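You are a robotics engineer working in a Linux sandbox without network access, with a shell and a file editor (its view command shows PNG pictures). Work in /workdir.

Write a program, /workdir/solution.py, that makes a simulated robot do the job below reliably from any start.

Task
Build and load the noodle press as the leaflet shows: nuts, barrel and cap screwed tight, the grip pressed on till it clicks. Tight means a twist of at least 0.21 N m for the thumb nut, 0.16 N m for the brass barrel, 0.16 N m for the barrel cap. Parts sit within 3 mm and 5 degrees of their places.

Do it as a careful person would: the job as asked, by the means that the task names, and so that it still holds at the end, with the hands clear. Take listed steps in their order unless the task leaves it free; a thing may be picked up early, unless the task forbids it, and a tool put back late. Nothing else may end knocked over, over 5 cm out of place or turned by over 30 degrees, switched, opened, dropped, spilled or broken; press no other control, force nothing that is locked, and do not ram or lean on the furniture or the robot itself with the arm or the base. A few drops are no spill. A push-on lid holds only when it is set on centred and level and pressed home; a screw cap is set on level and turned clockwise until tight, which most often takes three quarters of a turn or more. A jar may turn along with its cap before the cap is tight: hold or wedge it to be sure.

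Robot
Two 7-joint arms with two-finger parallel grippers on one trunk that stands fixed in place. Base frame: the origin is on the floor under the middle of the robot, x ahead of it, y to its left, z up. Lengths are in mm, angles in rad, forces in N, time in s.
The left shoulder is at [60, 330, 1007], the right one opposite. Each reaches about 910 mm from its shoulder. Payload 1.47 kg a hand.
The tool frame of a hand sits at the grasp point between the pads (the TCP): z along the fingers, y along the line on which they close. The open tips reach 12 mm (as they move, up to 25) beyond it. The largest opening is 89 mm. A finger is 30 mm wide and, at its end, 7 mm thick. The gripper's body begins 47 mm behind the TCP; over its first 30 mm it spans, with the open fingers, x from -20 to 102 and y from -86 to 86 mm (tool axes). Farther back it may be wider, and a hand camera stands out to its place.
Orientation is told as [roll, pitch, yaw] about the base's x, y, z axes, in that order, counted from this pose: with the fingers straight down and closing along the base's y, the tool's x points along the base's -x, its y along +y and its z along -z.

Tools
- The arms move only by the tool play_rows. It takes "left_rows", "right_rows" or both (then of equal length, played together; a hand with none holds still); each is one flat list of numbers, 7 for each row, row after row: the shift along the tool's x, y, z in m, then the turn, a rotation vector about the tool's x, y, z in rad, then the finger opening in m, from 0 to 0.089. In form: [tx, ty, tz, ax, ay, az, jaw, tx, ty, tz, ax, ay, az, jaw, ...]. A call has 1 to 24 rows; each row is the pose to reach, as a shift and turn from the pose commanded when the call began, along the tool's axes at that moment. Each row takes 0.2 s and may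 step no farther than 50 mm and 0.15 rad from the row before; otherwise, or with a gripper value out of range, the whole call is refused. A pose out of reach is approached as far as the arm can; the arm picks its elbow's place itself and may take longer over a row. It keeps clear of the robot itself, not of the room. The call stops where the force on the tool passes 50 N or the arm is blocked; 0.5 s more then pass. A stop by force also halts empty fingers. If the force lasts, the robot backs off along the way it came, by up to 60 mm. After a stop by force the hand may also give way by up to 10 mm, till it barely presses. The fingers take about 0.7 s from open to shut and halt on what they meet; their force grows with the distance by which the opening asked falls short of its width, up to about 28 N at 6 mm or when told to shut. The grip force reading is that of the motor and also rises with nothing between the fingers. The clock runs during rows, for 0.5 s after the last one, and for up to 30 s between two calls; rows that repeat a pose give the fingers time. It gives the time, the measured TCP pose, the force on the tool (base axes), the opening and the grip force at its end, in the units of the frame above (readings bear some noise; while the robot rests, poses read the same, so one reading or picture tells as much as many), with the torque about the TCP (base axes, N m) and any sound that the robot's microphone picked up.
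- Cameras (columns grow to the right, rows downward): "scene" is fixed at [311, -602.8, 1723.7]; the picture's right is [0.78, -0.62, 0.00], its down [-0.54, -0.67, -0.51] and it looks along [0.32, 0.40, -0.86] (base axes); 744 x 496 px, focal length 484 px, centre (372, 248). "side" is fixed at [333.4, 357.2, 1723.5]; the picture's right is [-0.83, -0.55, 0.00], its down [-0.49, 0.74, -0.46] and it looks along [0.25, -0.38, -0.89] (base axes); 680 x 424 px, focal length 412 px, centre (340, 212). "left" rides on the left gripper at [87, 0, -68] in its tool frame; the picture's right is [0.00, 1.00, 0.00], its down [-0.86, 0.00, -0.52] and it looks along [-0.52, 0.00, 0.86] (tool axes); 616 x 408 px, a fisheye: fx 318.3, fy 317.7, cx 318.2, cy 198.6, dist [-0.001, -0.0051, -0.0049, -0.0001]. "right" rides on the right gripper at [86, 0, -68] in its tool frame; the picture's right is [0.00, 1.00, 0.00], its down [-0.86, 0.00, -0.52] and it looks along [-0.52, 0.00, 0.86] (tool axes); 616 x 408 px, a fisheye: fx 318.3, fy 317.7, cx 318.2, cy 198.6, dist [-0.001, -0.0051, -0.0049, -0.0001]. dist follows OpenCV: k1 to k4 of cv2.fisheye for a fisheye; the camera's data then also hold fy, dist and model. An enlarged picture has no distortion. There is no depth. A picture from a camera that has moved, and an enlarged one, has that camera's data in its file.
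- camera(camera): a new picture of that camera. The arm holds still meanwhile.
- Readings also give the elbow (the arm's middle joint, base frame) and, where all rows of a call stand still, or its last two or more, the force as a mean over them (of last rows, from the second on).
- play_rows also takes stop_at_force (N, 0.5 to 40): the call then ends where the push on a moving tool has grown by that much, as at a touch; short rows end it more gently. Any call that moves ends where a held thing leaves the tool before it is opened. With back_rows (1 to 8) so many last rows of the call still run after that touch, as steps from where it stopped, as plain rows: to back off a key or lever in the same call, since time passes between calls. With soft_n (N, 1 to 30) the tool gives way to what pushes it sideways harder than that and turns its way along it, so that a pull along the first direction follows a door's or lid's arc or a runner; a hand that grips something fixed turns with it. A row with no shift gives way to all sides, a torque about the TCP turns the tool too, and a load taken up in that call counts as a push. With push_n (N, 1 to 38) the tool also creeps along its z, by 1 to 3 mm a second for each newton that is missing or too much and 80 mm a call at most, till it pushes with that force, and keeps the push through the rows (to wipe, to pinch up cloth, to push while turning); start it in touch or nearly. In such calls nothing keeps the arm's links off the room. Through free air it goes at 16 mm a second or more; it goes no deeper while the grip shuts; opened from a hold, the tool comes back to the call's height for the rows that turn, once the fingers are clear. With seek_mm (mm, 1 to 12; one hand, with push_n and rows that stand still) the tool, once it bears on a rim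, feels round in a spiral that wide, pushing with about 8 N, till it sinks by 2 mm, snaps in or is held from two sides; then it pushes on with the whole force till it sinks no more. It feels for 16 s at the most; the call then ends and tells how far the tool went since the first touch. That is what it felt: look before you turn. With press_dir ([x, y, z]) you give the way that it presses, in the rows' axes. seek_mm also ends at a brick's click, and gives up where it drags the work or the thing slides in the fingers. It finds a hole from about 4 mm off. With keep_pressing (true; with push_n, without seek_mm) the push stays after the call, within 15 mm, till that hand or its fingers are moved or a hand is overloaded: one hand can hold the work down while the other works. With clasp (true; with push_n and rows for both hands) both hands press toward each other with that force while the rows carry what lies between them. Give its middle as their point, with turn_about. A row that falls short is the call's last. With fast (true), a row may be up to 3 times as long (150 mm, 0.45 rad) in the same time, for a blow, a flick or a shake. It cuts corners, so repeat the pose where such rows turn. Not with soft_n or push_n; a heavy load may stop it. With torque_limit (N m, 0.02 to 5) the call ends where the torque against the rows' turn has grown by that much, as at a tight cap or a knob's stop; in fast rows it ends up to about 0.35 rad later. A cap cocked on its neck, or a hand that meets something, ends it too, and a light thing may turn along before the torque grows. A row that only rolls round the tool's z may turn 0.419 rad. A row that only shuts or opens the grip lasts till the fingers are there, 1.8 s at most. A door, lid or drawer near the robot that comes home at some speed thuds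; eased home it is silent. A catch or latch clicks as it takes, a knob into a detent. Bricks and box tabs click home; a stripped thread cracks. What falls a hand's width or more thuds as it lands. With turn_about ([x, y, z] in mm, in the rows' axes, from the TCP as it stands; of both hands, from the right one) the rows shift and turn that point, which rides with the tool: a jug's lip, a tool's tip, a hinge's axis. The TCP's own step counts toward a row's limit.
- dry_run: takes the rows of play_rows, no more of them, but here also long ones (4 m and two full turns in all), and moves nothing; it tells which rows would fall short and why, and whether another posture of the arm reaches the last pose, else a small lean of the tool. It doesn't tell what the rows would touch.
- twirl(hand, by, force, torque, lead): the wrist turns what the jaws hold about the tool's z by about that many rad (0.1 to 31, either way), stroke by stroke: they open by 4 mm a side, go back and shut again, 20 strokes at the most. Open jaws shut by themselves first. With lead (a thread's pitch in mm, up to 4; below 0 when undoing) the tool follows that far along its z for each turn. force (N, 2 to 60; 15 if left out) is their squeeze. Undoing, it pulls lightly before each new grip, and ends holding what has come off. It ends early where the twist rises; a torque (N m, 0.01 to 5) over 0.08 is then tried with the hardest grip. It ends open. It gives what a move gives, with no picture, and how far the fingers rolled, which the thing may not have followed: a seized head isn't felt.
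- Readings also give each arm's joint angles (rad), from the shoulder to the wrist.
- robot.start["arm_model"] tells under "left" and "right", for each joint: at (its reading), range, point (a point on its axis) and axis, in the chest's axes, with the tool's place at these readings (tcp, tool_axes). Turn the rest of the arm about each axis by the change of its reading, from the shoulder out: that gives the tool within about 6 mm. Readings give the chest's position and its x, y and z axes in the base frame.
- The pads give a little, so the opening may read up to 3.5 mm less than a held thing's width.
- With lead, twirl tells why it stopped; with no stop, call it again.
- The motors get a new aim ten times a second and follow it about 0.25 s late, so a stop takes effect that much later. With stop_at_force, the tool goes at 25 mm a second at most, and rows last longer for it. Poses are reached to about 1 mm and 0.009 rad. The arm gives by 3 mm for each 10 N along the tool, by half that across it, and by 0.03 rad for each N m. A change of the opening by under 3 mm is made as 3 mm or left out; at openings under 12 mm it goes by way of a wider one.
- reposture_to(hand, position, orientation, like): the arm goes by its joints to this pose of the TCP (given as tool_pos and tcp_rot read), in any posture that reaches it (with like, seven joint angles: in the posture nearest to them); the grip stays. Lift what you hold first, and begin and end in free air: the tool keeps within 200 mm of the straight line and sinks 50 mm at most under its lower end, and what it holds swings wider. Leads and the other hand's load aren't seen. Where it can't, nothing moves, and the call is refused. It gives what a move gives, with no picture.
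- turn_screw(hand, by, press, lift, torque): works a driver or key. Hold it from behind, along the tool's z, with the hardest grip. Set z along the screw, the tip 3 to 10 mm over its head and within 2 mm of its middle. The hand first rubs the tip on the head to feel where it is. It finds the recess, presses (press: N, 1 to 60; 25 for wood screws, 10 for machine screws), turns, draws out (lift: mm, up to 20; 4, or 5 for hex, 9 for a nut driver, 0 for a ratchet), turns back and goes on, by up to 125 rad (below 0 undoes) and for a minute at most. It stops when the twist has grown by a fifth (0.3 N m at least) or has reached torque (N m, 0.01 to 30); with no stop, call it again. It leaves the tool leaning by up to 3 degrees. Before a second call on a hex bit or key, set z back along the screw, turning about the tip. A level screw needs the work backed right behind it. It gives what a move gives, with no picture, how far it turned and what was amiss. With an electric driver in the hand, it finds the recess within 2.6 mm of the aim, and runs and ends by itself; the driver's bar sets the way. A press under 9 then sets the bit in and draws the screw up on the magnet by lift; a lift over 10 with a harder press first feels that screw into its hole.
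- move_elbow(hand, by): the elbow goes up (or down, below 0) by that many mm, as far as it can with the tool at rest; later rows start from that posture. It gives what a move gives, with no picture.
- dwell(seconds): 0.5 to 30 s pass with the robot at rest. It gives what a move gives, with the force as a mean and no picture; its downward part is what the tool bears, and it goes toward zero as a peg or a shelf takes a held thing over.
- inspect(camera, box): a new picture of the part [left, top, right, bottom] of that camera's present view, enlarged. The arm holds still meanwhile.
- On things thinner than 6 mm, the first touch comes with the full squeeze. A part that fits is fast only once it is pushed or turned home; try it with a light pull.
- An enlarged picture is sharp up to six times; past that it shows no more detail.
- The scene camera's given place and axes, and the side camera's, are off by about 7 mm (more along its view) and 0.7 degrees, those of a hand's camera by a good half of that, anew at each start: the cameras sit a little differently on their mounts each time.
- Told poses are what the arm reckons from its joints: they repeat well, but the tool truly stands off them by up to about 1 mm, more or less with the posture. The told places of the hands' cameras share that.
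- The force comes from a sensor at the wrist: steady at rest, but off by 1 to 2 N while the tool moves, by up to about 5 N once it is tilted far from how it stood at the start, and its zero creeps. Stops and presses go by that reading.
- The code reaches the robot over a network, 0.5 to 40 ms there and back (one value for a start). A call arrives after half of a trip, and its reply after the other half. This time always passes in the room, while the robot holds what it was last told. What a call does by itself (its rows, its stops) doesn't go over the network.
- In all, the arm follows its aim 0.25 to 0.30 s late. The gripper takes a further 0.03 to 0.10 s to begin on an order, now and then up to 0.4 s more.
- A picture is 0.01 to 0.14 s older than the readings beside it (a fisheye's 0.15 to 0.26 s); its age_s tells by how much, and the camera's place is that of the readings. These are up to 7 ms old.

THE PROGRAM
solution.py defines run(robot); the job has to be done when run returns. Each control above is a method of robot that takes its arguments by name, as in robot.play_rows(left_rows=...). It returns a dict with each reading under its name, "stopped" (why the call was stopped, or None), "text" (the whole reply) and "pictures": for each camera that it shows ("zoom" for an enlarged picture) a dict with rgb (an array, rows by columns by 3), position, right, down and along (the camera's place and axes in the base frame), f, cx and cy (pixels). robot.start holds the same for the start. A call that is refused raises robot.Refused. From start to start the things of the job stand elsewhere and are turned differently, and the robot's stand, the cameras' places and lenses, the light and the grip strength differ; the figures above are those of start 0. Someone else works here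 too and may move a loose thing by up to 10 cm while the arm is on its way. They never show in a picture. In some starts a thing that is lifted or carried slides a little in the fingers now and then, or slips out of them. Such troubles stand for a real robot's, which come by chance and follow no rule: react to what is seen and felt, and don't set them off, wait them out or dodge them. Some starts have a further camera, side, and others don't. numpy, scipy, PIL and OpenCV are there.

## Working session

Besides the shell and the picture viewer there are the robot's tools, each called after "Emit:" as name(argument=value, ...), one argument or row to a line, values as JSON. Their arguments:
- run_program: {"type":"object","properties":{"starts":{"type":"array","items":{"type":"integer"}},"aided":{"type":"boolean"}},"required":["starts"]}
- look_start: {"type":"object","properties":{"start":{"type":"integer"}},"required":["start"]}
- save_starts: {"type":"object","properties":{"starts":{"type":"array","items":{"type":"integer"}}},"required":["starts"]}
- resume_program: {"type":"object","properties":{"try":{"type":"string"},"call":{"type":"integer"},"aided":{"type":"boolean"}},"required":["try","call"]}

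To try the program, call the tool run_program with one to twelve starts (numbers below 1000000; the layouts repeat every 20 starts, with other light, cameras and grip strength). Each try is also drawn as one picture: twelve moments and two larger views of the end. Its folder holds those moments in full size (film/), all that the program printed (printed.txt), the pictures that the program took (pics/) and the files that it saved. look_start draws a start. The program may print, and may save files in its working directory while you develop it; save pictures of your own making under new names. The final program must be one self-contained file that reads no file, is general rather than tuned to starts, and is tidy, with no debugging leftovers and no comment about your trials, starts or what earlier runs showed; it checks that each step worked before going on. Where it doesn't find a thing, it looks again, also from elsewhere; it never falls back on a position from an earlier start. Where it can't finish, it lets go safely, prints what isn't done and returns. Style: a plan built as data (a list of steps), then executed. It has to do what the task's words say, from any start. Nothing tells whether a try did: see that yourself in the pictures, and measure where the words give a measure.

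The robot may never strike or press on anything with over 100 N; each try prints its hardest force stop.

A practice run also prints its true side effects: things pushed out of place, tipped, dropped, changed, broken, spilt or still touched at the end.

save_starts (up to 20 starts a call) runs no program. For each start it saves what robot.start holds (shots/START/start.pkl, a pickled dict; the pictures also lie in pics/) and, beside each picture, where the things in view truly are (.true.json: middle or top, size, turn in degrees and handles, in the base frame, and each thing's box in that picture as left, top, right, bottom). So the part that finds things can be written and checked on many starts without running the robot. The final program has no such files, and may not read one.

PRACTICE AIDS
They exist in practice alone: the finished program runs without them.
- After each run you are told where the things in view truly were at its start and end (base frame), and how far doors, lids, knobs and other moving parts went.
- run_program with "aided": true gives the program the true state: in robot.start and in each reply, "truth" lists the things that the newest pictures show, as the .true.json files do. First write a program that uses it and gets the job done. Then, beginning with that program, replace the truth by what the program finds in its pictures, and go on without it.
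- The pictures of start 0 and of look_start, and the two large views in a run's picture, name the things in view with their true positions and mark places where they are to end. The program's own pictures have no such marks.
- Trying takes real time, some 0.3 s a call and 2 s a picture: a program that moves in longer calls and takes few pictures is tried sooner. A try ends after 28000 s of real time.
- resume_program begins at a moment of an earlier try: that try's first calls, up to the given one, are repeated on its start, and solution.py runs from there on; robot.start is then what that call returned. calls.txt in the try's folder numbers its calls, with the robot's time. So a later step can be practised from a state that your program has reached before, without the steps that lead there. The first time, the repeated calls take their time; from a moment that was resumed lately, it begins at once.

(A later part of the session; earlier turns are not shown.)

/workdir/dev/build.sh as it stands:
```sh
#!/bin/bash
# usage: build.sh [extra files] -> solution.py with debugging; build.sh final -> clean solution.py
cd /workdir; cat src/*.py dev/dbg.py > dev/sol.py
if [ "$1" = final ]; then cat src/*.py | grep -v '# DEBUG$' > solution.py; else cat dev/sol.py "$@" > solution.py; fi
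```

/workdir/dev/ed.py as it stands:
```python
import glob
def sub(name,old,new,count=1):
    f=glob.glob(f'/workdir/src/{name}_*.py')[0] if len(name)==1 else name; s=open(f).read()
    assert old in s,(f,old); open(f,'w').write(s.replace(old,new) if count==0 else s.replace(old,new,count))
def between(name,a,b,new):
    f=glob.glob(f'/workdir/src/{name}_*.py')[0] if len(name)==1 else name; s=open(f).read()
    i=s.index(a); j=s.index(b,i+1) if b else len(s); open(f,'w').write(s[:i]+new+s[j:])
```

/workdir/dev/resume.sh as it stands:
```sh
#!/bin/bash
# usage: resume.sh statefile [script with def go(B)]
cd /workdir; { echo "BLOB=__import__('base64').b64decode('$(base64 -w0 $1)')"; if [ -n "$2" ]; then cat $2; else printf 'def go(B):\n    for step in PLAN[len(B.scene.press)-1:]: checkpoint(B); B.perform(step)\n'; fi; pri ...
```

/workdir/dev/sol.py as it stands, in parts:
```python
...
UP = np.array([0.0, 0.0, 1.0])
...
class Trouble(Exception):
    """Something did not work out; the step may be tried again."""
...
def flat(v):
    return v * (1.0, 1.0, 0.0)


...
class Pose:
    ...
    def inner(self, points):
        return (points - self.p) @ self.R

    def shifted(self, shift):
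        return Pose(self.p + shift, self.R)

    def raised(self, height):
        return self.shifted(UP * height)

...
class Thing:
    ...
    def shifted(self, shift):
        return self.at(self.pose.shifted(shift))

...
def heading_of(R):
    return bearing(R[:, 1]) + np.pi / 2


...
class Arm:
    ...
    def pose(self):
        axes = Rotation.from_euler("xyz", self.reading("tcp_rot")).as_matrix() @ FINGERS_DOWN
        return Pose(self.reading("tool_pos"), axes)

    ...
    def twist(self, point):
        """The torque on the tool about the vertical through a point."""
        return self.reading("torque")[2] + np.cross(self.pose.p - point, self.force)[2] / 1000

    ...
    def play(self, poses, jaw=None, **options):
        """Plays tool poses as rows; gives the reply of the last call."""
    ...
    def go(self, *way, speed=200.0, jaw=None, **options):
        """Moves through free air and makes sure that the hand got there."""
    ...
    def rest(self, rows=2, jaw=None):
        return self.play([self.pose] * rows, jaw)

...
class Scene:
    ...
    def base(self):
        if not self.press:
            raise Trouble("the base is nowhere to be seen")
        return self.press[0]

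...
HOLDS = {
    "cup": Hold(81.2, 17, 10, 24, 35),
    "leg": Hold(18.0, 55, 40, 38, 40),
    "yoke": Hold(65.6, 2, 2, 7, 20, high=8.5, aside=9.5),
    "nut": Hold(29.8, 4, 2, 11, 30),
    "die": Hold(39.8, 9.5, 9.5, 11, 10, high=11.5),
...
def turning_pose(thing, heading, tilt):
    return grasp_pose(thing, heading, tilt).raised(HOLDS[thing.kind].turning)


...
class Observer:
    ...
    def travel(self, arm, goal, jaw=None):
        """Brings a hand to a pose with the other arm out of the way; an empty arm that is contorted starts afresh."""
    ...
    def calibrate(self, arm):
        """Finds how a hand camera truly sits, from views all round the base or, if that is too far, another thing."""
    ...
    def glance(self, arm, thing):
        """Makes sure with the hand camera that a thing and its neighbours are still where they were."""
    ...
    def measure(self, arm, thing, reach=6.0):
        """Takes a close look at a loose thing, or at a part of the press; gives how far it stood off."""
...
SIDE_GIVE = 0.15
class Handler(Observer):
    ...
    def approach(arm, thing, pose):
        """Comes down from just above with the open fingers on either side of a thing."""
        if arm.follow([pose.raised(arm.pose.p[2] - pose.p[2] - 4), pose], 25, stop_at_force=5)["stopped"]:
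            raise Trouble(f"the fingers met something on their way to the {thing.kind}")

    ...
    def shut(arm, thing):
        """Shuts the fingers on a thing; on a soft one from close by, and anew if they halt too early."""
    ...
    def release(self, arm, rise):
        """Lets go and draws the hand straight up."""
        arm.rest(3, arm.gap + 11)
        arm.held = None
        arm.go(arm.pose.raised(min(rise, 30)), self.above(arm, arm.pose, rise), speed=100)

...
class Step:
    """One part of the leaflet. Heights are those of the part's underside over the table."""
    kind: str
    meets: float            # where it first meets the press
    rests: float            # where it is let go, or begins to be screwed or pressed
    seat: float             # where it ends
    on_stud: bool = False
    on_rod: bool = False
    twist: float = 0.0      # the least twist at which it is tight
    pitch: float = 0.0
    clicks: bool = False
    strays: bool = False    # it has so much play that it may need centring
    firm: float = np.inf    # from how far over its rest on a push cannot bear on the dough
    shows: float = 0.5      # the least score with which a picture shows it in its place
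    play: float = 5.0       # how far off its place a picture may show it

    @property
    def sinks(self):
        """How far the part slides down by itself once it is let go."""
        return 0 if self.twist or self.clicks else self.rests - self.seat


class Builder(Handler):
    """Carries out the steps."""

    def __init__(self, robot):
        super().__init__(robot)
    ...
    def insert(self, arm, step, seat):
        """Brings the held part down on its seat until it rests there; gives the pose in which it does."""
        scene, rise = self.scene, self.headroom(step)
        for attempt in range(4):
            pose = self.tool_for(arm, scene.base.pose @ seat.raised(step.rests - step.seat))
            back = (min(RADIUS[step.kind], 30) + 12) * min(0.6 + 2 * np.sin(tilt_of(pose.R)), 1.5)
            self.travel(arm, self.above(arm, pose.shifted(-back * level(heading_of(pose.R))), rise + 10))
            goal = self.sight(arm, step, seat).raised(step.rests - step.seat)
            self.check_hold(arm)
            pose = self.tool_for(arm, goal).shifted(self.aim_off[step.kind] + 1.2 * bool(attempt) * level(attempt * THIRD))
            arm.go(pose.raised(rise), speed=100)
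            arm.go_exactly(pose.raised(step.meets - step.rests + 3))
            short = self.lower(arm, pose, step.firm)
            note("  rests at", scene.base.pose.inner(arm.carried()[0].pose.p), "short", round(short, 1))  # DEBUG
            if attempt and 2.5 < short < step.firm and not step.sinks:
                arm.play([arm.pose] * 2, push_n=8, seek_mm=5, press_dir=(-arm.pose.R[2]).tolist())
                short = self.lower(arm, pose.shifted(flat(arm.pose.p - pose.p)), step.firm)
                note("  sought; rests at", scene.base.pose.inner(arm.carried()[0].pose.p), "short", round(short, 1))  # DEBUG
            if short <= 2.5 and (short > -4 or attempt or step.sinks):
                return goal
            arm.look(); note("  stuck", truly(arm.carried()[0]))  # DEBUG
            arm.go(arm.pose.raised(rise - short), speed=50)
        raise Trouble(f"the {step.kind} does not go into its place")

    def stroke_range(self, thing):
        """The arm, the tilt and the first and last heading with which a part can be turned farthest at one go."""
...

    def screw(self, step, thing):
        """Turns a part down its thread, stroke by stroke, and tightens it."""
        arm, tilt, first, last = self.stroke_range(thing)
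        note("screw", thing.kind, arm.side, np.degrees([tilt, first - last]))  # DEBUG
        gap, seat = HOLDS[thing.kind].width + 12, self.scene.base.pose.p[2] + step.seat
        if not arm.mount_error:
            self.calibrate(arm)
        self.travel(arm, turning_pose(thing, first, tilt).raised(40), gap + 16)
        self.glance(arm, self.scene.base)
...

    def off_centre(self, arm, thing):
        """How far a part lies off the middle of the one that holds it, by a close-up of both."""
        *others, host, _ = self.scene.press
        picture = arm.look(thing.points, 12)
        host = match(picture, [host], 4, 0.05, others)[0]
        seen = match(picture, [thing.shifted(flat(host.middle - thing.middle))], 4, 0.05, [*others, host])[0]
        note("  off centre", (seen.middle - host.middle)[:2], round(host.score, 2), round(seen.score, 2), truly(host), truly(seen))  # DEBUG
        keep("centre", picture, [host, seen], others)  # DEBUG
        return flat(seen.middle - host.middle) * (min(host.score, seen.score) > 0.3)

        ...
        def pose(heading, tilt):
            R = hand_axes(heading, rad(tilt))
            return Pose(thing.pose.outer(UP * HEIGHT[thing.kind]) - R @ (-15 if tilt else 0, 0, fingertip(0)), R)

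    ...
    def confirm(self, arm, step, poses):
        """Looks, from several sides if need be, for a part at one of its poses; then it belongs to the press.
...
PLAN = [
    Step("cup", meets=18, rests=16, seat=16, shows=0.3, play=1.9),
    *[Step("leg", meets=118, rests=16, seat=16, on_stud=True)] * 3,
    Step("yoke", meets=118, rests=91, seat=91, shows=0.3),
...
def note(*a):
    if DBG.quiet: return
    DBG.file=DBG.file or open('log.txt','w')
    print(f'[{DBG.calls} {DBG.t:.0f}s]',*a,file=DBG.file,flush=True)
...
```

```bash
cd /workdir && cat > dev/tw.py <<'E'
import glob,re,sys
for n in sys.argv[2:]:
  for f in sorted(glob.glob(f'/workdir/runs/{n}_*/log.txt')):
    s=open(f).read()
    for m in re.finditer(r'\] screw (\w+) (\w+) \[\s*(\d+)\.\s+(\d+)\.\](.*?)tight after (\S+) \[(.*?)\]',s,re.S):
        tw=m[7].split()
        if int(m[3])>=int(sys.argv[1]) or len(tw)>14: print(f.split('/')[-2][:3],f.split('start')[1][:-8],m[1],m[2][0],m[3],m[4],'turned',m[6],'n',len(tw),' '.join(tw[-9:]))
E
python dev/tw.py 20 037 038 040; python dev/tw.py 0 040 | grep ' nut ' | awk '{printf "%s ",$8}'
```

```text
037 140 nut r 20 140 turned 39.0 n 8 0. 0.13 -0.17 0.25 0.19 0.36 0.32 0.42
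037 142 nut r 0 280 turned 38.5 n 15 0.01 0.03 0.22 0.2 0.28 0.28 0.34 0.37 0.44
037 145 nut r 20 140 turned 38.8 n 8 0. 0.01 0.24 -0.01 0.25 0.2 0.36 0.42
037 148 nut r 0 280 turned 38.9 n 20 0.13 0.08 0.02 -0.03 0.08 0.31 0.36 0.32 0.44
037 155 nut l 20 140 turned 38.9 n 6 0. 0.18 0.31 0.33 0.4 0.44
037 155 nut r 20 120 turned 38.1 n 3 0. 0.42 0.4
037 157 nut r 0 280 turned 38.4 n 17 0.03 -0.02 0.22 0.19 0.32 0.33 0.31 0.37 0.46
037 158 nut r 20 140 turned 38.8 n 12 0.14 0.15 0.09 0.26 0.25 0.3 0.29 0.4 0.45
038 140 nut r 20 140 turned 39.2 n 8 0. 0.24 0.2 0.23 0.35 0.33 0.42 0.45
038 155 nut l 20 140 turned 38.9 n 9 0. 0.26 0.25 0.15 0.3 0.26 0.33 0.39 0.4
038 155 nut r 20 120 turned 38.1 n 5 0. 0.25 0.3 0.39 0.38
038 155 cap r 30 160 turned 15.8 n 13 0.19 0.2 0.2 0.22 0.22 0.23 0.21 0.49 0.59
038 157 nut r 0 280 turned 38.3 n 23 0.05 -0.05 0.16 -0.01 0.25 0.23 0.37 0.34 0.37
038 158 nut r 20 140 turned 38.9 n 14 0.24 0.18 0.31 0.25 0.26 0.3 0.31 0.39 0.37
038 161 nut r 0 280 turned 42.2 n 16 0.18 0.25 0.29 0.31 0.34 0.28 0.4 0.33 0.43
038 162 nut r 0 280 turned 39.4 n 17 0.1 0.26 0.16 0.17 0.35 0.27 0.41 0.34 0.43
038 163 nut r 10 120 turned 38.3 n 30 0.12 0.07 0.01 0.06 0.33 0.32 0.31 0.45 0.52
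038 164 nut r 0 280 turned 38.4 n 24 -0. 0.17 0.2 0.2 0.27 0.34 0.31 0.42 0.39
038 164 nut r 30 140 turned 39.3 n 9 0. 0.04 0.16 0.25 0.24 0.27 0.26 0.37 0.41
040 201 nut r 0 280 turned 38.5 n 23 -0.04 0.11 0.22 0.22 0.19 0.22 0.26 0.36 0.42
040 202 nut r 0 280 turned 39.3 n 17 -0.09 0.03 0.06 0.17 0.32 0.29 0.31 0.39 0.36
040 204 nut r 0 280 turned 38.4 n 23 0.22 0.25 0.27 0.28 0.32 0.35 0.39 0.35 0.47
040 204 nut r 30 140 turned 39.0 n 47 0.05 0.07 0.16 0.14 0.15 0.23 0.19 0.31 0.32
040 205 nut r 20 140 turned 38.8 n 8 0. 0.07 0.29 0.22 0.16 0.35 0.44 0.36
040 206 nut r 0 280 turned 38.3 n 23 0.22 0.25 0.25 0.3 0.31 0.26 0.31 0.41 0.46
040 206 nut r 20 140 turned 38.7 n 9 0. 0.17 0.19 0.09 0.32 0.35 0.34 0.4 0.41
040 207 nut r 20 100 turned 38.3 n 10 0.24 0.29 0.3 0.34 0.28 0.19 0.39 0.32 0.47
040 210 nut r 0 280 turned 38.4 n 22 0.27 0.24 0.32 0.32 0.41 0.33 0.35 0.4 0.38
040 210 nut r 0 280 turned 38.3 n 20 0.2 0.27 0.26 0.24 0.3 0.32 0.41 0.31 0.47
38.5 38.1 38.4 38.0 39.3 38.6 38.5 38.4 38.0 38.4 38.7 39.0 38.0 38.0 38.8 38.3 38.5 38.7 38.2 38.4 38.3 38.0 38.1 38.9 37.9 37.9 38.1 38.4 38.3 38.9 
```

```bash
cd /workdir/dev && export OMP_NUM_THREADS=1 && python - <<'E'
from ed import *
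sub('k','''    firm: float = np.inf ''','''    drop: float = 2.5       # how far over its rest it may bear and still be let go
    firm: float = np.inf ''')
sub('k','''        return 0 if self.twist or self.clicks else self.rests - self.seat
''','''        return 0 if self.twist or self.clicks else self.rests - self.seat

    def tight(self, twists):
        """Whether the twists felt are well over the least one; if the pads slip before that, they are for long."""
        shares = np.array(twists) / self.twist
        return np.sum(shares[-3:] > 1.7) > 1 or np.sum(shares[-30:] > 1.3) > 19
''')
sub('k','''if attempt and 2.5 < short < step.firm''','''if attempt and step.drop < short < step.firm''')
sub('k','''if short <= 2.5 and''','''if short <= step.drop and''')
sub('l','''Step("cup", meets=18, rests=16, seat=16, ''','''Step("cup", meets=18, rests=16, seat=16, drop=5.5, ''')
sub('l','''rests=16, seat=16, on_stud=True)''','''rests=16, seat=16, on_stud=True, drop=12)''')
between('k','''    def screw(self, step, thing):''','''    def off_centre(''','''    def stroke(self, arm, step, thing, swing, wary):
        """Grips a part and turns it by that swing or till it is tight; gives the angle and the last run of twists felt.

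        The twist is felt in small steps wherever the part resists and, if it is wary, at the beginning.
        """
        pivot, free = thing.pose.p, arm.force
        zero, left = arm.twist(pivot), pivot[2] - self.scene.base.pose.p[2] - step.seat
        self.shut(arm, thing)
        start, push, lead = arm.pose, arm.force - free, step.pitch / (2 * np.pi)
        angle, twists = 0.0, [0.0] * wary

        def helix(end, stride):
            angles = np.linspace(angle, end, int(abs(end - angle) / stride) + 2)[1:]
            return [start.turned(-UP * a, pivot).raised(-lead * a) for a in angles]

        while angle < swing - 0.08 and not step.tight(twists):
            if len(twists) == 0 or len(twists) > 5 and max(twists[-5:]) < 0.1:
                fast = bool(left - lead * swing > 1.5)
                stopped = arm.play(helix(swing, 0.28 if fast else 0.13), torque_limit=0.12, fast=fast)["stopped"]
                twists = [0.0] if stopped else []
            else:
                arm.play([arm.pose.turned(-0.03 * UP, pivot)])
                twists.append(arm.twist(pivot) - zero)
            angle = (heading_of(start.R) - heading_of(arm.pose.R) + 0.5) % (2 * np.pi) - 0.5
        if step.tight(twists) and left - lead * angle > 3:
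            arm.play(helix(0, 0.13))
            raise Trouble(f"the {thing.kind} binds before it is down")
        note("  stroke", round(angle, 2), "gap", arm.gap, "push", push, arm.force - free, "twist", round(arm.twist(pivot) - zero, 2), np.array(twists))  # DEBUG
        thing.pose = thing.pose.shifted(0.4 * SIDE_GIVE * flat(push + arm.force - free)).raised(-min(lead * angle, left))
        return angle, twists

    def screw(self, step, thing):
        """Turns a part down its thread, stroke by stroke, till it has proved tight in two grips running."""
        arm, tilt, first, last = self.stroke_range(thing)
        note("screw", thing.kind, arm.side, np.degrees([tilt, first - last]))  # DEBUG
        scene, gap = self.scene, HOLDS[thing.kind].width + 12
        if not arm.mount_error:
            self.calibrate(arm)
        self.travel(arm, turning_pose(thing, first, tilt).raised(40), gap + 16)
        self.glance(arm, scene.base)
        self.measure(arm, thing, 3)
        self.approach(arm, thing, turning_pose(thing, first, tilt))
        turned, before = 0.0, []
        while turned < 1.3 * (step.rests - step.seat + 1) / step.pitch * 2 * np.pi + 8:
            angle, twists = self.stroke(arm, step, thing, first - last, wary=bool(before))
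            if step.tight(before) and step.tight(twists):
                note("  tight after", round(turned + angle, 1), np.array(twists))  # DEBUG
                self.release(arm, 40)
                scene.press.remove(thing)
                return self.confirm(arm, step, [thing.pose.raised(step.seat - scene.base.pose.inner(thing.pose.p)[2])])
            turned, before = turned + angle, twists
            arm.rest(1, gap)
            back = np.linspace(first - angle, first, 20)
            arm.go(*[turning_pose(thing, heading, tilt) for heading in back], fast=True)
        raise Trouble(f"the {thing.kind} does not get tight")

''')
E
./resume.sh /workdir/runs/040_start204/state07_349.pkl
```

```text
/workdir/runs/040_start204/state07_349.pkl
```

Emit:
resume_program(
  try="040_start204",
  call=349,
)

```text
start 204: the program ran to its end; ended at 1613 s after 746 calls; force stops 0; side effects: none; picture: runs/041_start204/film.png
truly, at the start (base frame, mm): press base middle [687.0, -43.0, 799.0], turned -1.0 degrees; catching cup middle [832.0, -230.0, 756.0], turned 72.0 degrees; press yoke middle [808.0, 165.0, 750.0], turned -118.0 degrees; press leg middle [615.0, 349.0, 787.0], turned -103.0 degrees; press leg middle [663.0, 338.0, 787.0], turned -103.0 degrees; press leg middle [712.0, 327.0, 787.0], turned -103.0 degrees; noodle die middle [543.0, -76.0, 748.0], turned 69.0 degrees; dough roll middle [555.0, -361.0, 757.0], turned 16.0 degrees; press plunger middle [570.0, -476.0, 783.0], turned -154.0 degrees; thumb nut middle [546.0, 20.0, 748.0], turned -77.0 degrees; thumb nut middle [544.0, 299.0, 748.0], turned -39.0 degrees; thumb nut middle [837.0, 314.0, 748.0], turned -41.0 degrees; brass barrel middle [647.0, -288.0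, 767.0], turned 156.0 degrees; barrel cap middle [548.0, -241.0, 748.0], turned -66.0 degrees; plunger grip middle [768.0, -426.0, 755.0], turned -24.0 degrees
truly, at the end (base frame, mm): press base middle [686.0, -45.0, 799.0], turned -1.0 degrees; catching cup middle [687.0, -44.0, 772.0], turned 155.0 degrees; press yoke middle [702.0, -54.0, 841.0], turned -121.0 degrees; press leg middle [623.0, -80.0, 793.0], turned -146.0 degrees; press leg middle [688.0, 28.0, 793.0], turned -138.0 degrees; press leg middle [748.0, -82.0, 793.0], turned -161.0 degrees; noodle die middle [686.0, -44.0, 852.0], turned 61.0 degrees; dough roll middle [688.0, -43.0, 878.0], turned 46.0 degrees; press plunger middle [687.0, -44.0, 939.0], turned -114.0 degrees; thumb nut middle [623.0, -80.0, 852.0], turned -98.0 degrees; thumb nut middle [688.0, 27.0, 852.0], turned -71.0 degrees; thumb nut middle [748.0, -82.0, 852.0], turned -86.0 degrees; brass barrel middle [687.0, -45.0, 882.0], turned -97.0 degrees; barrel cap middle [687.0, -45.0, 918.0], turned -179.0 degrees; plunger grip middle [687.0, -44.0, 986.0], turned 9.0 degrees; peg board middle [663.0, 338.0, 754.0], turned -103.0 degrees
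```

```bash
cd /workdir && python - <<'E'
import re
s=open('runs/041_start204/log.txt').read().replace('\n ',' ')
L=s.split('\n')
for i,l in enumerate(L):
    if 'tight after' in l:
        st=[x for x in L[:i] if ' stroke ' in x][-2:]
        for x in st: print(re.sub(' +',' ',x)[:60],'...',re.sub(' +',' ',x)[-90:])
        print(l[:40])
    if 'grasp dough' in l: print(L[i-1][:100]); print(l)
E
```

```text
[751 1077s] stroke 0.28 gap 27.6 push [ 0.1 -0.2 0.1] [-2.7  ... -0.2 0.1] [-2.7 -2.2 1. ] twist 0.5 [0. 0.03 0.22 0.14 0.25 0.21 0.34 0.14 0.35 0.38 0.5 ]
[766 1090s] stroke 0.32 gap 27.6 push [2.4 0.9 0. ] [ 0.8 -0 ... 6 1090s] stroke 0.32 gap 27.6 push [2.4 0.9 0. ] [ 0.8 -0.7 0. ] twist 0.45 [0. 0.38 0.45]
[766 1090s]   tight after 39.2 [0.   0.3
[893 1304s] stroke 1.68 gap 48.1 push [-0.1 0.1 -0.3] [ 0. - ... 1 -0.3] [ 0. -2.2 0.4] twist 0.28 [0. 0.13 0.15 0.18 0.2 0.17 0.2 0.2 0.23 0.26 0.29 0.28]
[898 1311s] stroke 0.05 gap 48.8 push [0.1 0.2 0.3] [1.2 1.  ... [898 1311s] stroke 0.05 gap 48.8 push [0.1 0.2 0.3] [1.2 1. 0.3] twist 0.3 [0. 0.3 0.3]
[898 1311s]   tight after 15.7 [0.  0.3 
[907 1322s]   measure dough [-0.3  0.2] 0.89 
[910 1327s]   grasp dough gap 34.8 grip 0.6 force [ 0.5 -0.5  0.4] off [-0.43  0.11  0.05]
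[1036 1528s] stroke 0.99 gap 54.7 push [ 0. -0.1 0. ] [-0.5  ...  -0.1 0. ] [-0.5 1. 0.3] twist 0.29 [0. 0.14 0.17 0.19 0.19 0.23 0.22 0.24 0.25 0.29 0.29]
[1041 1535s] stroke 0.05 gap 56.0 push [3. 1.4 0.4] [-2.4 -0 ... 041 1535s] stroke 0.05 gap 56.0 push [3. 1.4 0.4] [-2.4 -0.6 0.5] twist 0.3 [0. 0.28 0.3 ]
[1041 1535s]   tight after 15.7 [0.   0.
```

```bash
cd /workdir && dev/build.sh && python -c "import solution" && cp -r src src_041
```

```text
(no output)
```

Emit:
run_program(
  starts=[211,212,213,214,215,216,217,218,219,220],
)

```text
start 211: the program ran to its end; ended at 1574 s after 940 calls; force stops 0; side effects: none; picture: runs/042_start211/film.png
truly, at the start (base frame, mm): press base middle [655.0, -45.0, 799.0], turned -84.0 degrees; catching cup middle [828.0, 17.0, 756.0], turned -65.0 degrees; press yoke middle [625.0, 180.0, 750.0], turned -92.0 degrees; press leg middle [560.0, 317.0, 787.0], turned -96.0 degrees; press leg middle [610.0, 312.0, 787.0], turned -96.0 degrees; press leg middle [660.0, 307.0, 787.0], turned -96.0 degrees; noodle die middle [510.0, 54.0, 748.0], turned 117.0 degrees; dough roll middle [513.0, -43.0, 757.0], turned -161.0 degrees; press plunger middle [600.0, -296.0, 783.0], turned 142.0 degrees; thumb nut middle [784.0, 205.0, 748.0], turned 77.0 degrees; thumb nut middle [774.0, 260.0, 748.0], turned -157.0 degrees; thumb nut middle [509.0, 169.0, 748.0], turned 27.0 degrees; brass barrel middle [649.0, -411.0, 767.0], turned 174.0 degrees; barrel cap middle [737.0, -369.0, 748.0], turned 175.0 degrees; plunger grip middle [782.0, -202.0, 755.0], turned -4.0 degrees
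truly, at the end (base frame, mm): press base middle [655.0, -45.0, 799.0], turned -84.0 degrees; catching cup middle [654.0, -45.0, 772.0], turned 4.0 degrees; press yoke middle [672.0, -44.0, 841.0], turned -84.0 degrees; press leg middle [612.0, 12.0, 793.0], turned -135.0 degrees; press leg middle [625.0, -111.0, 793.0], turned -135.0 degrees; press leg middle [727.0, -38.0, 793.0], turned -143.0 degrees; noodle die middle [655.0, -45.0, 852.0], turned 123.0 degrees; dough roll middle [655.0, -46.0, 878.0], turned 158.0 degrees; press plunger middle [654.0, -45.0, 939.0], turned 158.0 degrees; thumb nut middle [626.0, -111.0, 852.0], turned 69.0 degrees; thumb nut middle [726.0, -37.0, 852.0], turned 162.0 degrees; thumb nut middle [612.0, 13.0, 852.0], turned 1.0 degrees; brass barrel middle [655.0, -45.0, 882.0], turned -118.0 degrees; barrel cap middle [655.0, -45.0, 918.0], turned 26.0 degrees; plunger grip middle [654.0, -45.0, 986.0], turned 13.0 degrees; green cruet middle [140.0, -810.0, 797.0], turned -180.0 degrees
trouble: the right arm did not arrive: stopped in row 11 (right hand): the held thing left the tool; the commanded pose is now the measured one

start 212: the program ran to its end; ended at 1575 s after 927 calls; force stops 0; side effects: none; picture: runs/042_start212/film.png
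truly, at the start (base frame, mm): press base middle [680.0, -53.0, 799.0], turned -90.0 degrees; catching cup middle [871.0, -223.0, 756.0], turned -96.0 degrees; press yoke middle [761.0, 168.0, 750.0], turned 159.0 degrees; press leg middle [625.0, 305.0, 787.0], turned -90.0 degrees; press leg middle [675.0, 305.0, 787.0], turned -90.0 degrees; press leg middle [725.0, 305.0, 787.0], turned -90.0 degrees; noodle die middle [545.0, 78.0, 748.0], turned 92.0 degrees; dough roll middle [851.0, 2.0, 757.0], turned 108.0 degrees; press plunger middle [693.0, -294.0, 783.0], turned -8.0 degrees; thumb nut middle [590.0, 210.0, 748.0], turned 10.0 degrees; thumb nut middle [590.0, 371.0, 748.0], turned 132.0 degrees; thumb nut middle [824.0, 355.0, 748.0], turned -156.0 degrees; brass barrel middle [546.0, -203.0, 767.0], turned 74.0 degrees; barrel cap middle [876.0, -386.0, 748.0], turned 109.0 degrees; plunger grip middle [498.0, -297.0, 755.0], turned -167.0 degrees; peg board middle [675.0, 305.0, 754.0], turned -90.0 degrees
truly, at the end (base frame, mm): press base middle [679.0, -53.0, 799.0], turned -90.0 degrees; catching cup middle [679.0, -54.0, 772.0], turned -93.0 degrees; press yoke middle [670.0, -68.0, 841.0], turned 150.0 degrees; press leg middle [643.0, 10.0, 793.0], turned -121.0 degrees; press leg middle [643.0, -116.0, 793.0], turned -120.0 degrees; press leg middle [752.0, -53.0, 793.0], turned -146.0 degrees; noodle die middle [679.0, -53.0, 852.0], turned 76.0 degrees; dough roll middle [679.0, -52.0, 878.0], turned 144.0 degrees; press plunger middle [680.0, -53.0, 939.0], turned 15.0 degrees; thumb nut middle [644.0, 10.0, 852.0], turned -20.0 degrees; thumb nut middle [643.0, -115.0, 852.0], turned 130.0 degrees; thumb nut middle [751.0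, -53.0, 852.0], turned 164.0 degrees; brass barrel middle [679.0, -53.0, 882.0], turned 167.0 degrees; barrel cap middle [679.0, -53.0, 918.0], turned 4.0 degrees; plunger grip middle [680.0, -53.0, 986.0], turned -143.0 degrees; green cruet middle [140.0, -810.0, 797.0], turned -180.0 degrees

start 213: the program ran to its end; ended at 1406 s after 796 calls; force stops 0; side effects: none; picture: runs/042_start213/film.png
truly, at the start (base frame, mm): press base middle [646.0, -99.0, 799.0], turned -104.0 degrees; catching cup middle [876.0, -241.0, 756.0], turned 141.0 degrees; press yoke middle [605.0, 119.0, 750.0], turned -76.0 degrees; press leg middle [591.0, 261.0, 787.0], turned -95.0 degrees; press leg middle [641.0, 256.0, 787.0], turned -95.0 degrees; press leg middle [690.0, 251.0, 787.0], turned -95.0 degrees; noodle die middle [637.0, -465.0, 748.0], turned -133.0 degrees; dough roll middle [832.0, -110.0, 757.0], turned -153.0 degrees; press plunger middle [820.0, -390.0, 783.0], turned -129.0 degrees; thumb nut middle [560.0, 335.0, 748.0], turned -45.0 degrees; thumb nut middle [793.0, 48.0, 748.0], turned 94.0 degrees; thumb nut middle [760.0, 242.0, 748.0], turned 41.0 degrees; brass barrel middle [744.0, -505.0, 767.0], turned -38.0 degrees; barrel cap middle [718.0, -316.0, 748.0], turned -2.0 degrees; plunger grip middle [643.0, -554.0, 755.0], turned -173.0 degrees
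truly, at the end (base frame, mm): press base middle [646.0, -99.0, 799.0], turned -104.0 degrees; catching cup middle [646.0, -98.0, 772.0], turned 110.0 degrees; press yoke middle [664.0, -103.0, 841.0], turned -104.0 degrees; press leg middle [626.0, -30.0, 793.0], turned -113.0 degrees; press leg middle [597.0, -151.0, 793.0], turned -134.0 degrees; press leg middle [717.0, -116.0, 793.0], turned -95.0 degrees; noodle die middle [647.0, -98.0, 852.0], turned -105.0 degrees; dough roll middle [647.0, -98.0, 878.0], turned -162.0 degrees; press plunger middle [648.0, -98.0, 939.0], turned -100.0 degrees; thumb nut middle [626.0, -30.0, 852.0], turned -49.0 degrees; thumb nut middle [597.0, -151.0, 852.0], turned 59.0 degrees; thumb nut middle [716.0, -116.0, 852.0], turned 36.0 degrees; brass barrel middle [647.0, -98.0, 882.0], turned 165.0 degrees; barrel cap middle [647.0, -98.0, 918.0], turned -160.0 degrees; plunger grip middle [648.0, -98.0, 986.0], turned -131.0 degrees; green cruet middle [140.0, -860.0, 797.0], turned -180.0 degrees

start 214: the program ran to its end; ended at 1297 s after 795 calls; force stops 0; side effects: none; picture: runs/042_start214/film.png
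truly, at the start (base frame, mm): press base middle [503.0, -505.0, 799.0], turned 129.0 degrees; catching cup middle [383.0, -658.0, 756.0], turned 10.0 degrees; press yoke middle [721.0, -385.0, 750.0], turned 131.0 degrees; press leg middle [656.0, -116.0, 787.0], turned -133.0 degrees; press leg middle [693.0, -150.0, 787.0], turned -133.0 degrees; press leg middle [730.0, -184.0, 787.0], turned -133.0 degrees; noodle die middle [113.0, -659.0, 748.0], turned 97.0 degrees; dough roll middle [303.0, -742.0, 757.0], turned 37.0 degrees; press plunger middle [430.0, -795.0, 783.0], turned -76.0 degrees; thumb nut middle [600.0, -287.0, 748.0], turned 39.0 degrees; thumb nut middle [788.0, -283.0, 748.0], turned 30.0 degrees; thumb nut middle [470.0, -334.0, 748.0], turned 140.0 degrees; brass barrel middle [306.0, -539.0, 767.0], turned -56.0 degrees; barrel cap middle [196.0, -745.0, 748.0], turned -141.0 degrees; plunger grip middle [350.0, -380.0, 755.0], turned 35.0 degrees; peg board middle [693.0, -150.0, 754.0], turned -133.0 degrees
truly, at the end (base frame, mm): press base middle [503.0, -467.0, 799.0], turned 128.0 degrees; catching cup middle [504.0, -467.0, 772.0], turned -22.0 degrees; press yoke middle [489.0, -478.0, 841.0], turned 128.0 degrees; press leg middle [493.0, -397.0, 793.0], turned -131.0 degrees; press leg middle [447.0, -512.0, 793.0], turned -138.0 degrees; press leg middle [570.0, -494.0, 793.0], turned -164.0 degrees; noodle die middle [503.0, -468.0, 852.0], turned 158.0 degrees; dough roll middle [505.0, -468.0, 878.0], turned 81.0 degrees; press plunger middle [503.0, -467.0, 939.0], turned -7.0 degrees; thumb nut middle [447.0, -512.0, 852.0], turned -5.0 degrees; thumb nut middle [570.0, -494.0, 852.0], turned -6.0 degrees;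 thumb nut middle [493.0, -396.0, 852.0], turned 155.0 degrees; brass barrel middle [503.0, -467.0, 882.0], turned 112.0 degrees; barrel cap middle [503.0, -467.0, 918.0], turned 94.0 degrees; plunger grip middle [503.0, -467.0, 986.0], turned 30.0 degrees

start 215: the program ran to its end; ended at 1410 s after 877 calls; force stops 0; side effects: none; picture: runs/042_start215/film.png
truly, at the start (base frame, mm): press base middle [704.0, -59.0, 799.0], turned -3.0 degrees; catching cup middle [781.0, -230.0, 756.0], turned 173.0 degrees; press yoke middle [809.0, 166.0, 750.0], turned 104.0 degrees; press leg middle [685.0, 374.0, 787.0], turned -118.0 degrees; press leg middle [729.0, 350.0, 787.0], turned -118.0 degrees; press leg middle [773.0, 327.0, 787.0], turned -118.0 degrees; noodle die middle [517.0, -402.0, 748.0], turned 178.0 degrees; dough roll middle [555.0, -171.0, 757.0], turned -167.0 degrees; press plunger middle [618.0, -458.0, 783.0], turned -32.0 degrees; thumb nut middle [630.0, 173.0, 748.0], turned -41.0 degrees; thumb nut middle [538.0, 119.0, 748.0], turned -118.0 degrees; thumb nut middle [690.0, 98.0, 748.0], turned 76.0 degrees; brass barrel middle [670.0, -274.0, 767.0], turned -105.0 degrees; barrel cap middle [890.0, -396.0, 748.0], turned 10.0 degrees; plunger grip middle [530.0, -94.0, 755.0], turned 121.0 degrees
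truly, at the end (base frame, mm): press base middle [702.0, -59.0, 799.0], turned -3.0 degrees; catching cup middle [703.0, -59.0, 772.0], turned -168.0 degrees; press yoke middle [687.0, -67.0, 841.0], turned 117.0 degrees; press leg middle [639.0, -92.0, 793.0], turned -153.0 degrees; press leg middle [706.0, 13.0, 793.0], turned -118.0 degrees; press leg middle [763.0, -99.0, 793.0], turned -123.0 degrees; noodle die middle [703.0, -58.0, 852.0], turned -152.0 degrees; dough roll middle [703.0, -59.0, 878.0], turned -159.0 degrees; press plunger middle [702.0, -58.0, 939.0], turned 7.0 degrees; thumb nut middle [706.0, 13.0, 852.0], turned -68.0 degrees; thumb nut middle [638.0, -92.0, 852.0], turned -149.0 degrees; thumb nut middle [763.0, -98.0, 852.0], turned 69.0 degrees; brass barrel middle [703.0, -58.0, 882.0], turned -113.0 degrees; barrel cap middle [703.0, -58.0, 918.0], turned -62.0 degrees; plunger grip middle [702.0, -58.0, 986.0], turned 101.0 degrees; green cruet middle [140.0, -810.0, 797.0], turned -180.0 degrees

start 216: the program ran to its end; ended at 1442 s after 830 calls; force stops 0; side effects: none; picture: runs/042_start216/film.png
truly, at the start (base frame, mm): press base middle [631.0, -40.0, 799.0], turned -91.0 degrees; catching cup middle [834.0, -201.0, 756.0], turned -179.0 degrees; press yoke middle [708.0, 166.0, 750.0], turned -76.0 degrees; press leg middle [625.0, 305.0, 787.0], turned -90.0 degrees; press leg middle [675.0, 305.0, 787.0], turned -90.0 degrees; press leg middle [725.0, 305.0, 787.0], turned -90.0 degrees; noodle die middle [724.0, -262.0, 748.0], turned 101.0 degrees; dough roll middle [592.0, -439.0, 757.0], turned -75.0 degrees; press plunger middle [846.0, -42.0, 783.0], turned -58.0 degrees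; thumb nut middle [572.0, 193.0, 748.0], turned -78.0 degrees; thumb nut middle [846.0, 201.0, 748.0], turned -46.0 degrees; thumb nut middle [554.0, 353.0, 748.0], turned -57.0 degrees; brass barrel middle [733.0, -393.0, 767.0], turned -33.0 degrees; barrel cap middle [594.0, -300.0, 748.0], turned 67.0 degrees; plunger grip middle [707.0, -179.0, 755.0], turned 165.0 degrees
truly, at the end (base frame, mm): press base middle [631.0, -43.0, 799.0], turned -93.0 degrees; catching cup middle [633.0, -43.0, 772.0], turned -69.0 degrees; press yoke middle [648.0, -44.0, 841.0], turned -93.0 degrees; press leg middle [598.0, 22.0, 793.0], turned -123.0 degrees; press leg middle [592.0, -104.0, 793.0], turned -122.0 degrees; press leg middle [703.0, -47.0, 793.0], turned -122.0 degrees; noodle die middle [631.0, -43.0, 852.0], turned 121.0 degrees; dough roll middle [630.0, -42.0, 878.0], turned -35.0 degrees; press plunger middle [630.0, -42.0, 939.0], turned -58.0 degrees; thumb nut middle [598.0, 21.0, 852.0], turned -112.0 degrees; thumb nut middle [703.0, -46.0, 852.0], turned -84.0 degrees; thumb nut middle [592.0, -103.0, 852.0], turned -114.0 degrees; brass barrel middle [630.0, -43.0, 882.0], turned 174.0 degrees; barrel cap middle [630.0, -43.0, 918.0], turned -92.0 degrees; plunger grip middle [630.0, -42.0, 986.0], turned 175.0 degrees; green cruet middle [140.0, -810.0, 797.0], turned -180.0 degrees

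start 217: the program ran to its end; ended at 1271 s after 776 calls; force stops 0; side effects: none; picture: runs/042_start217/film.png
truly, at the start (base frame, mm): press base middle [477.0, -507.0, 799.0], turned -138.0 degrees; catching cup middle [608.0, -611.0, 756.0], turned 139.0 degrees; press yoke middle [663.0, -354.0, 750.0], turned -84.0 degrees; press leg middle [741.0, -168.0, 787.0], turned -155.0 degrees; press leg middle [762.0, -214.0, 787.0], turned -155.0 degrees; press leg middle [783.0, -259.0, 787.0], turned -155.0 degrees; noodle die middle [332.0, -626.0, 748.0], turned -155.0 degrees; dough roll middle [271.0, -701.0, 757.0], turned -19.0 degrees; press plunger middle [360.0, -431.0, 783.0], turned -49.0 degrees; thumb nut middle [505.0, -311.0, 748.0], turned -8.0 degrees; thumb nut middle [572.0, -243.0, 748.0], turned -12.0 degrees; thumb nut middle [624.0, -197.0, 748.0], turned 44.0 degrees; brass barrel middle [152.0, -777.0, 767.0], turned 34.0 degrees; barrel cap middle [503.0, -713.0, 748.0], turned -24.0 degrees; plunger grip middle [236.0, -634.0, 755.0], turned 48.0 degrees
truly, at the end (base frame, mm): press base middle [486.0, -474.0, 799.0], turned -139.0 degrees; catching cup middle [486.0, -476.0, 772.0], turned -78.0 degrees; press yoke middle [498.0, -488.0, 841.0], turned -139.0 degrees; press leg middle [509.0, -407.0, 793.0], turned -129.0 degrees; press leg middle [415.0, -488.0, 793.0], turned -139.0 degrees; press leg middle [533.0, -529.0, 793.0], turned -179.0 degrees; noodle die middle [487.0, -474.0, 852.0], turned -131.0 degrees; dough roll middle [488.0, -475.0, 878.0], turned 22.0 degrees; press plunger middle [487.0, -475.0, 939.0], turned -15.0 degrees; thumb nut middle [415.0, -488.0, 852.0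], turned -27.0 degrees; thumb nut middle [533.0, -529.0, 852.0], turned -61.0 degrees; thumb nut middle [509.0, -406.0, 852.0], turned 3.0 degrees; brass barrel middle [486.0, -474.0, 882.0], turned 120.0 degrees; barrel cap middle [486.0, -474.0, 918.0], turned -41.0 degrees; plunger grip middle [487.0, -475.0, 986.0], turned 90.0 degrees

start 218: the program ran to its end; ended at 1447 s after 844 calls; force stops 0; side effects: none; picture: runs/042_start218/film.png
truly, at the start (base frame, mm): press base middle [676.0, -99.0, 799.0], turned -94.0 degrees; catching cup middle [722.0, -482.0, 756.0], turned 39.0 degrees; press yoke middle [676.0, 107.0, 750.0], turned -86.0 degrees; press leg middle [656.0, 251.0, 787.0], turned -72.0 degrees; press leg middle [703.0, 267.0, 787.0], turned -72.0 degrees; press leg middle [751.0, 282.0, 787.0], turned -72.0 degrees; noodle die middle [569.0, -248.0, 748.0], turned 130.0 degrees; dough roll middle [803.0, -238.0, 757.0], turned -179.0 degrees; press plunger middle [668.0, -385.0, 783.0], turned -180.0 degrees; thumb nut middle [854.0, 10.0, 748.0], turned -112.0 degrees; thumb nut middle [533.0, -91.0, 748.0], turned 42.0 degrees; thumb nut middle [511.0, 282.0, 748.0], turned 129.0 degrees; brass barrel middle [550.0, -408.0, 767.0], turned -140.0 degrees; barrel cap middle [855.0, -375.0, 748.0], turned -137.0 degrees; plunger grip middle [711.0, -282.0, 755.0], turned -54.0 degrees
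truly, at the end (base frame, mm): press base middle [676.0, -99.0, 799.0], turned -94.0 degrees; catching cup middle [677.0, -100.0, 772.0], turned 97.0 degrees; press yoke middle [695.0, -100.0, 841.0], turned -94.0 degrees; press leg middle [644.0, -35.0, 793.0], turned -96.0 degrees; press leg middle [636.0, -159.0, 793.0], turned -105.0 degrees; press leg middle [748.0, -105.0, 793.0], turned -135.0 degrees; noodle die middle [677.0, -99.0, 852.0], turned 140.0 degrees; dough roll middle [678.0, -99.0, 878.0], turned -173.0 degrees; press plunger middle [677.0, -99.0, 939.0], turned -149.0 degrees; thumb nut middle [748.0, -104.0, 852.0], turned 150.0 degrees; thumb nut middle [635.0, -159.0, 852.0], turned -4.0 degrees; thumb nut middle [644.0, -35.0, 852.0], turned 96.0 degrees; brass barrel middle [677.0, -99.0, 882.0], turned -125.0 degrees; barrel cap middle [677.0, -99.0, 918.0], turned 4.0 degrees; plunger grip middle [677.0, -99.0, 986.0], turned -34.0 degrees; green cruet middle [140.0, -860.0, 797.0], turned -180.0 degrees

start 219: the program ran to its end; ended at 1559 s after 899 calls; force stops 0; side effects: none; picture: runs/042_start219/film.png
truly, at the start (base frame, mm): press base middle [677.0, -149.0, 799.0], turned -89.0 degrees; catching cup middle [872.0, -284.0, 756.0], turned 23.0 degrees; press yoke middle [732.0, 94.0, 750.0], turned -175.0 degrees; press leg middle [578.0, 229.0, 787.0], turned -64.0 degrees; press leg middle [622.0, 251.0, 787.0], turned -64.0 degrees; press leg middle [667.0, 273.0, 787.0], turned -64.0 degrees; noodle die middle [531.0, -52.0, 748.0], turned -137.0 degrees; dough roll middle [880.0, -107.0, 757.0], turned -111.0 degrees; press plunger middle [686.0, -475.0, 783.0], turned -174.0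 degrees; thumb nut middle [788.0, -19.0, 748.0], turned -141.0 degrees; thumb nut middle [536.0, 28.0, 748.0], turned -158.0 degrees; thumb nut middle [572.0, 104.0, 748.0], turned 140.0 degrees; brass barrel middle [634.0, -559.0, 767.0], turned 39.0 degrees; barrel cap middle [565.0, -296.0, 748.0], turned 133.0 degrees; plunger grip middle [643.0, -316.0, 755.0], turned -92.0 degrees
truly, at the end (base frame, mm): press base middle [673.0, -164.0, 799.0], turned -89.0 degrees; catching cup middle [673.0, -163.0, 772.0], turned -83.0 degrees; press yoke middle [664.0, -180.0, 841.0], turned 151.0 degrees; press leg middle [635.0, -102.0, 793.0], turned -104.0 degrees; press leg middle [745.0, -162.0, 793.0], turned -80.0 degrees; press leg middle [637.0, -227.0, 793.0], turned -129.0 degrees; noodle die middle [673.0, -164.0, 852.0], turned -154.0 degrees; dough roll middle [673.0, -162.0, 878.0], turned -128.0 degrees; press plunger middle [674.0, -164.0, 939.0], turned -153.0 degrees; thumb nut middle [745.0, -163.0, 852.0], turned -161.0 degrees; thumb nut middle [636.0, -102.0, 852.0], turned 173.0 degrees; thumb nut middle [638.0, -227.0, 852.0], turned 100.0 degrees; brass barrel middle [673.0, -164.0, 882.0], turned 158.0 degrees; barrel cap middle [673.0, -164.0, 918.0], turned -33.0 degrees; plunger grip middle [674.0, -164.0, 986.0], turned -138.0 degrees; green cruet middle [140.0, -910.0, 797.0], turned -180.0 degrees
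trouble: the leg does not stay in its place

start 220: the program ran to its end; ended at 1392 s after 799 calls; force stops 0; side effects: none; picture: runs/042_start220/film.png
truly, at the start (base frame, mm): press base middle [675.0, -100.0, 799.0], turned -90.0 degrees; catching cup middle [770.0, -299.0, 756.0], turned -97.0 degrees; press yoke middle [666.0, 112.0, 750.0], turned 128.0 degrees; press leg middle [578.0, 302.0, 787.0], turned -98.0 degrees; press leg middle [627.0, 295.0, 787.0], turned -98.0 degrees; press leg middle [677.0, 288.0, 787.0], turned -98.0 degrees; noodle die middle [574.0, -296.0, 748.0], turned -30.0 degrees; dough roll middle [657.0, -289.0, 757.0], turned -127.0 degrees; press plunger middle [650.0, -458.0, 783.0], turned 67.0 degrees; thumb nut middle [810.0, 49.0, 748.0], turned -130.0 degrees; thumb nut middle [523.0, 173.0, 748.0], turned -12.0 degrees; thumb nut middle [828.0, 130.0, 748.0], turned 9.0 degrees; brass barrel middle [538.0, -526.0, 767.0], turned -42.0 degrees; barrel cap middle [656.0, -368.0, 748.0], turned -159.0 degrees; plunger grip middle [886.0, -314.0, 755.0], turned -43.0 degrees; peg board middle [627.0, 295.0, 754.0], turned -98.0 degrees
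truly, at the end (base frame, mm): press base middle [675.0, -101.0, 799.0], turned -90.0 degrees; catching cup middle [675.0, -100.0, 772.0], turned -155.0 degrees; press yoke middle [666.0, -84.0, 841.0], turned 29.0 degrees; press leg middle [639.0, -38.0, 793.0], turned -130.0 degrees; press leg middle [638.0, -163.0, 793.0], turned -103.0 degrees; press leg middle [747.0, -101.0, 793.0], turned -170.0 degrees; noodle die middle [675.0, -100.0, 852.0], turned -7.0 degrees; dough roll middle [674.0, -99.0, 878.0], turned -109.0 degrees; press plunger middle [675.0, -101.0, 939.0], turned 99.0 degrees; thumb nut middle [638.0, -163.0, 852.0], turned -165.0 degrees; thumb nut middle [639.0, -38.0, 852.0], turned -41.0 degrees; thumb nut middle [747.0, -102.0, 852.0], turned -26.0 degrees; brass barrel middle [675.0, -100.0, 882.0], turned 168.0 degrees; barrel cap middle [675.0, -100.0, 918.0], turned 45.0 degrees; plunger grip middle [675.0, -101.0, 986.0], turned 20.0 degrees; green cruet middle [140.0, -860.0, 797.0], turned -180.0 degrees
```

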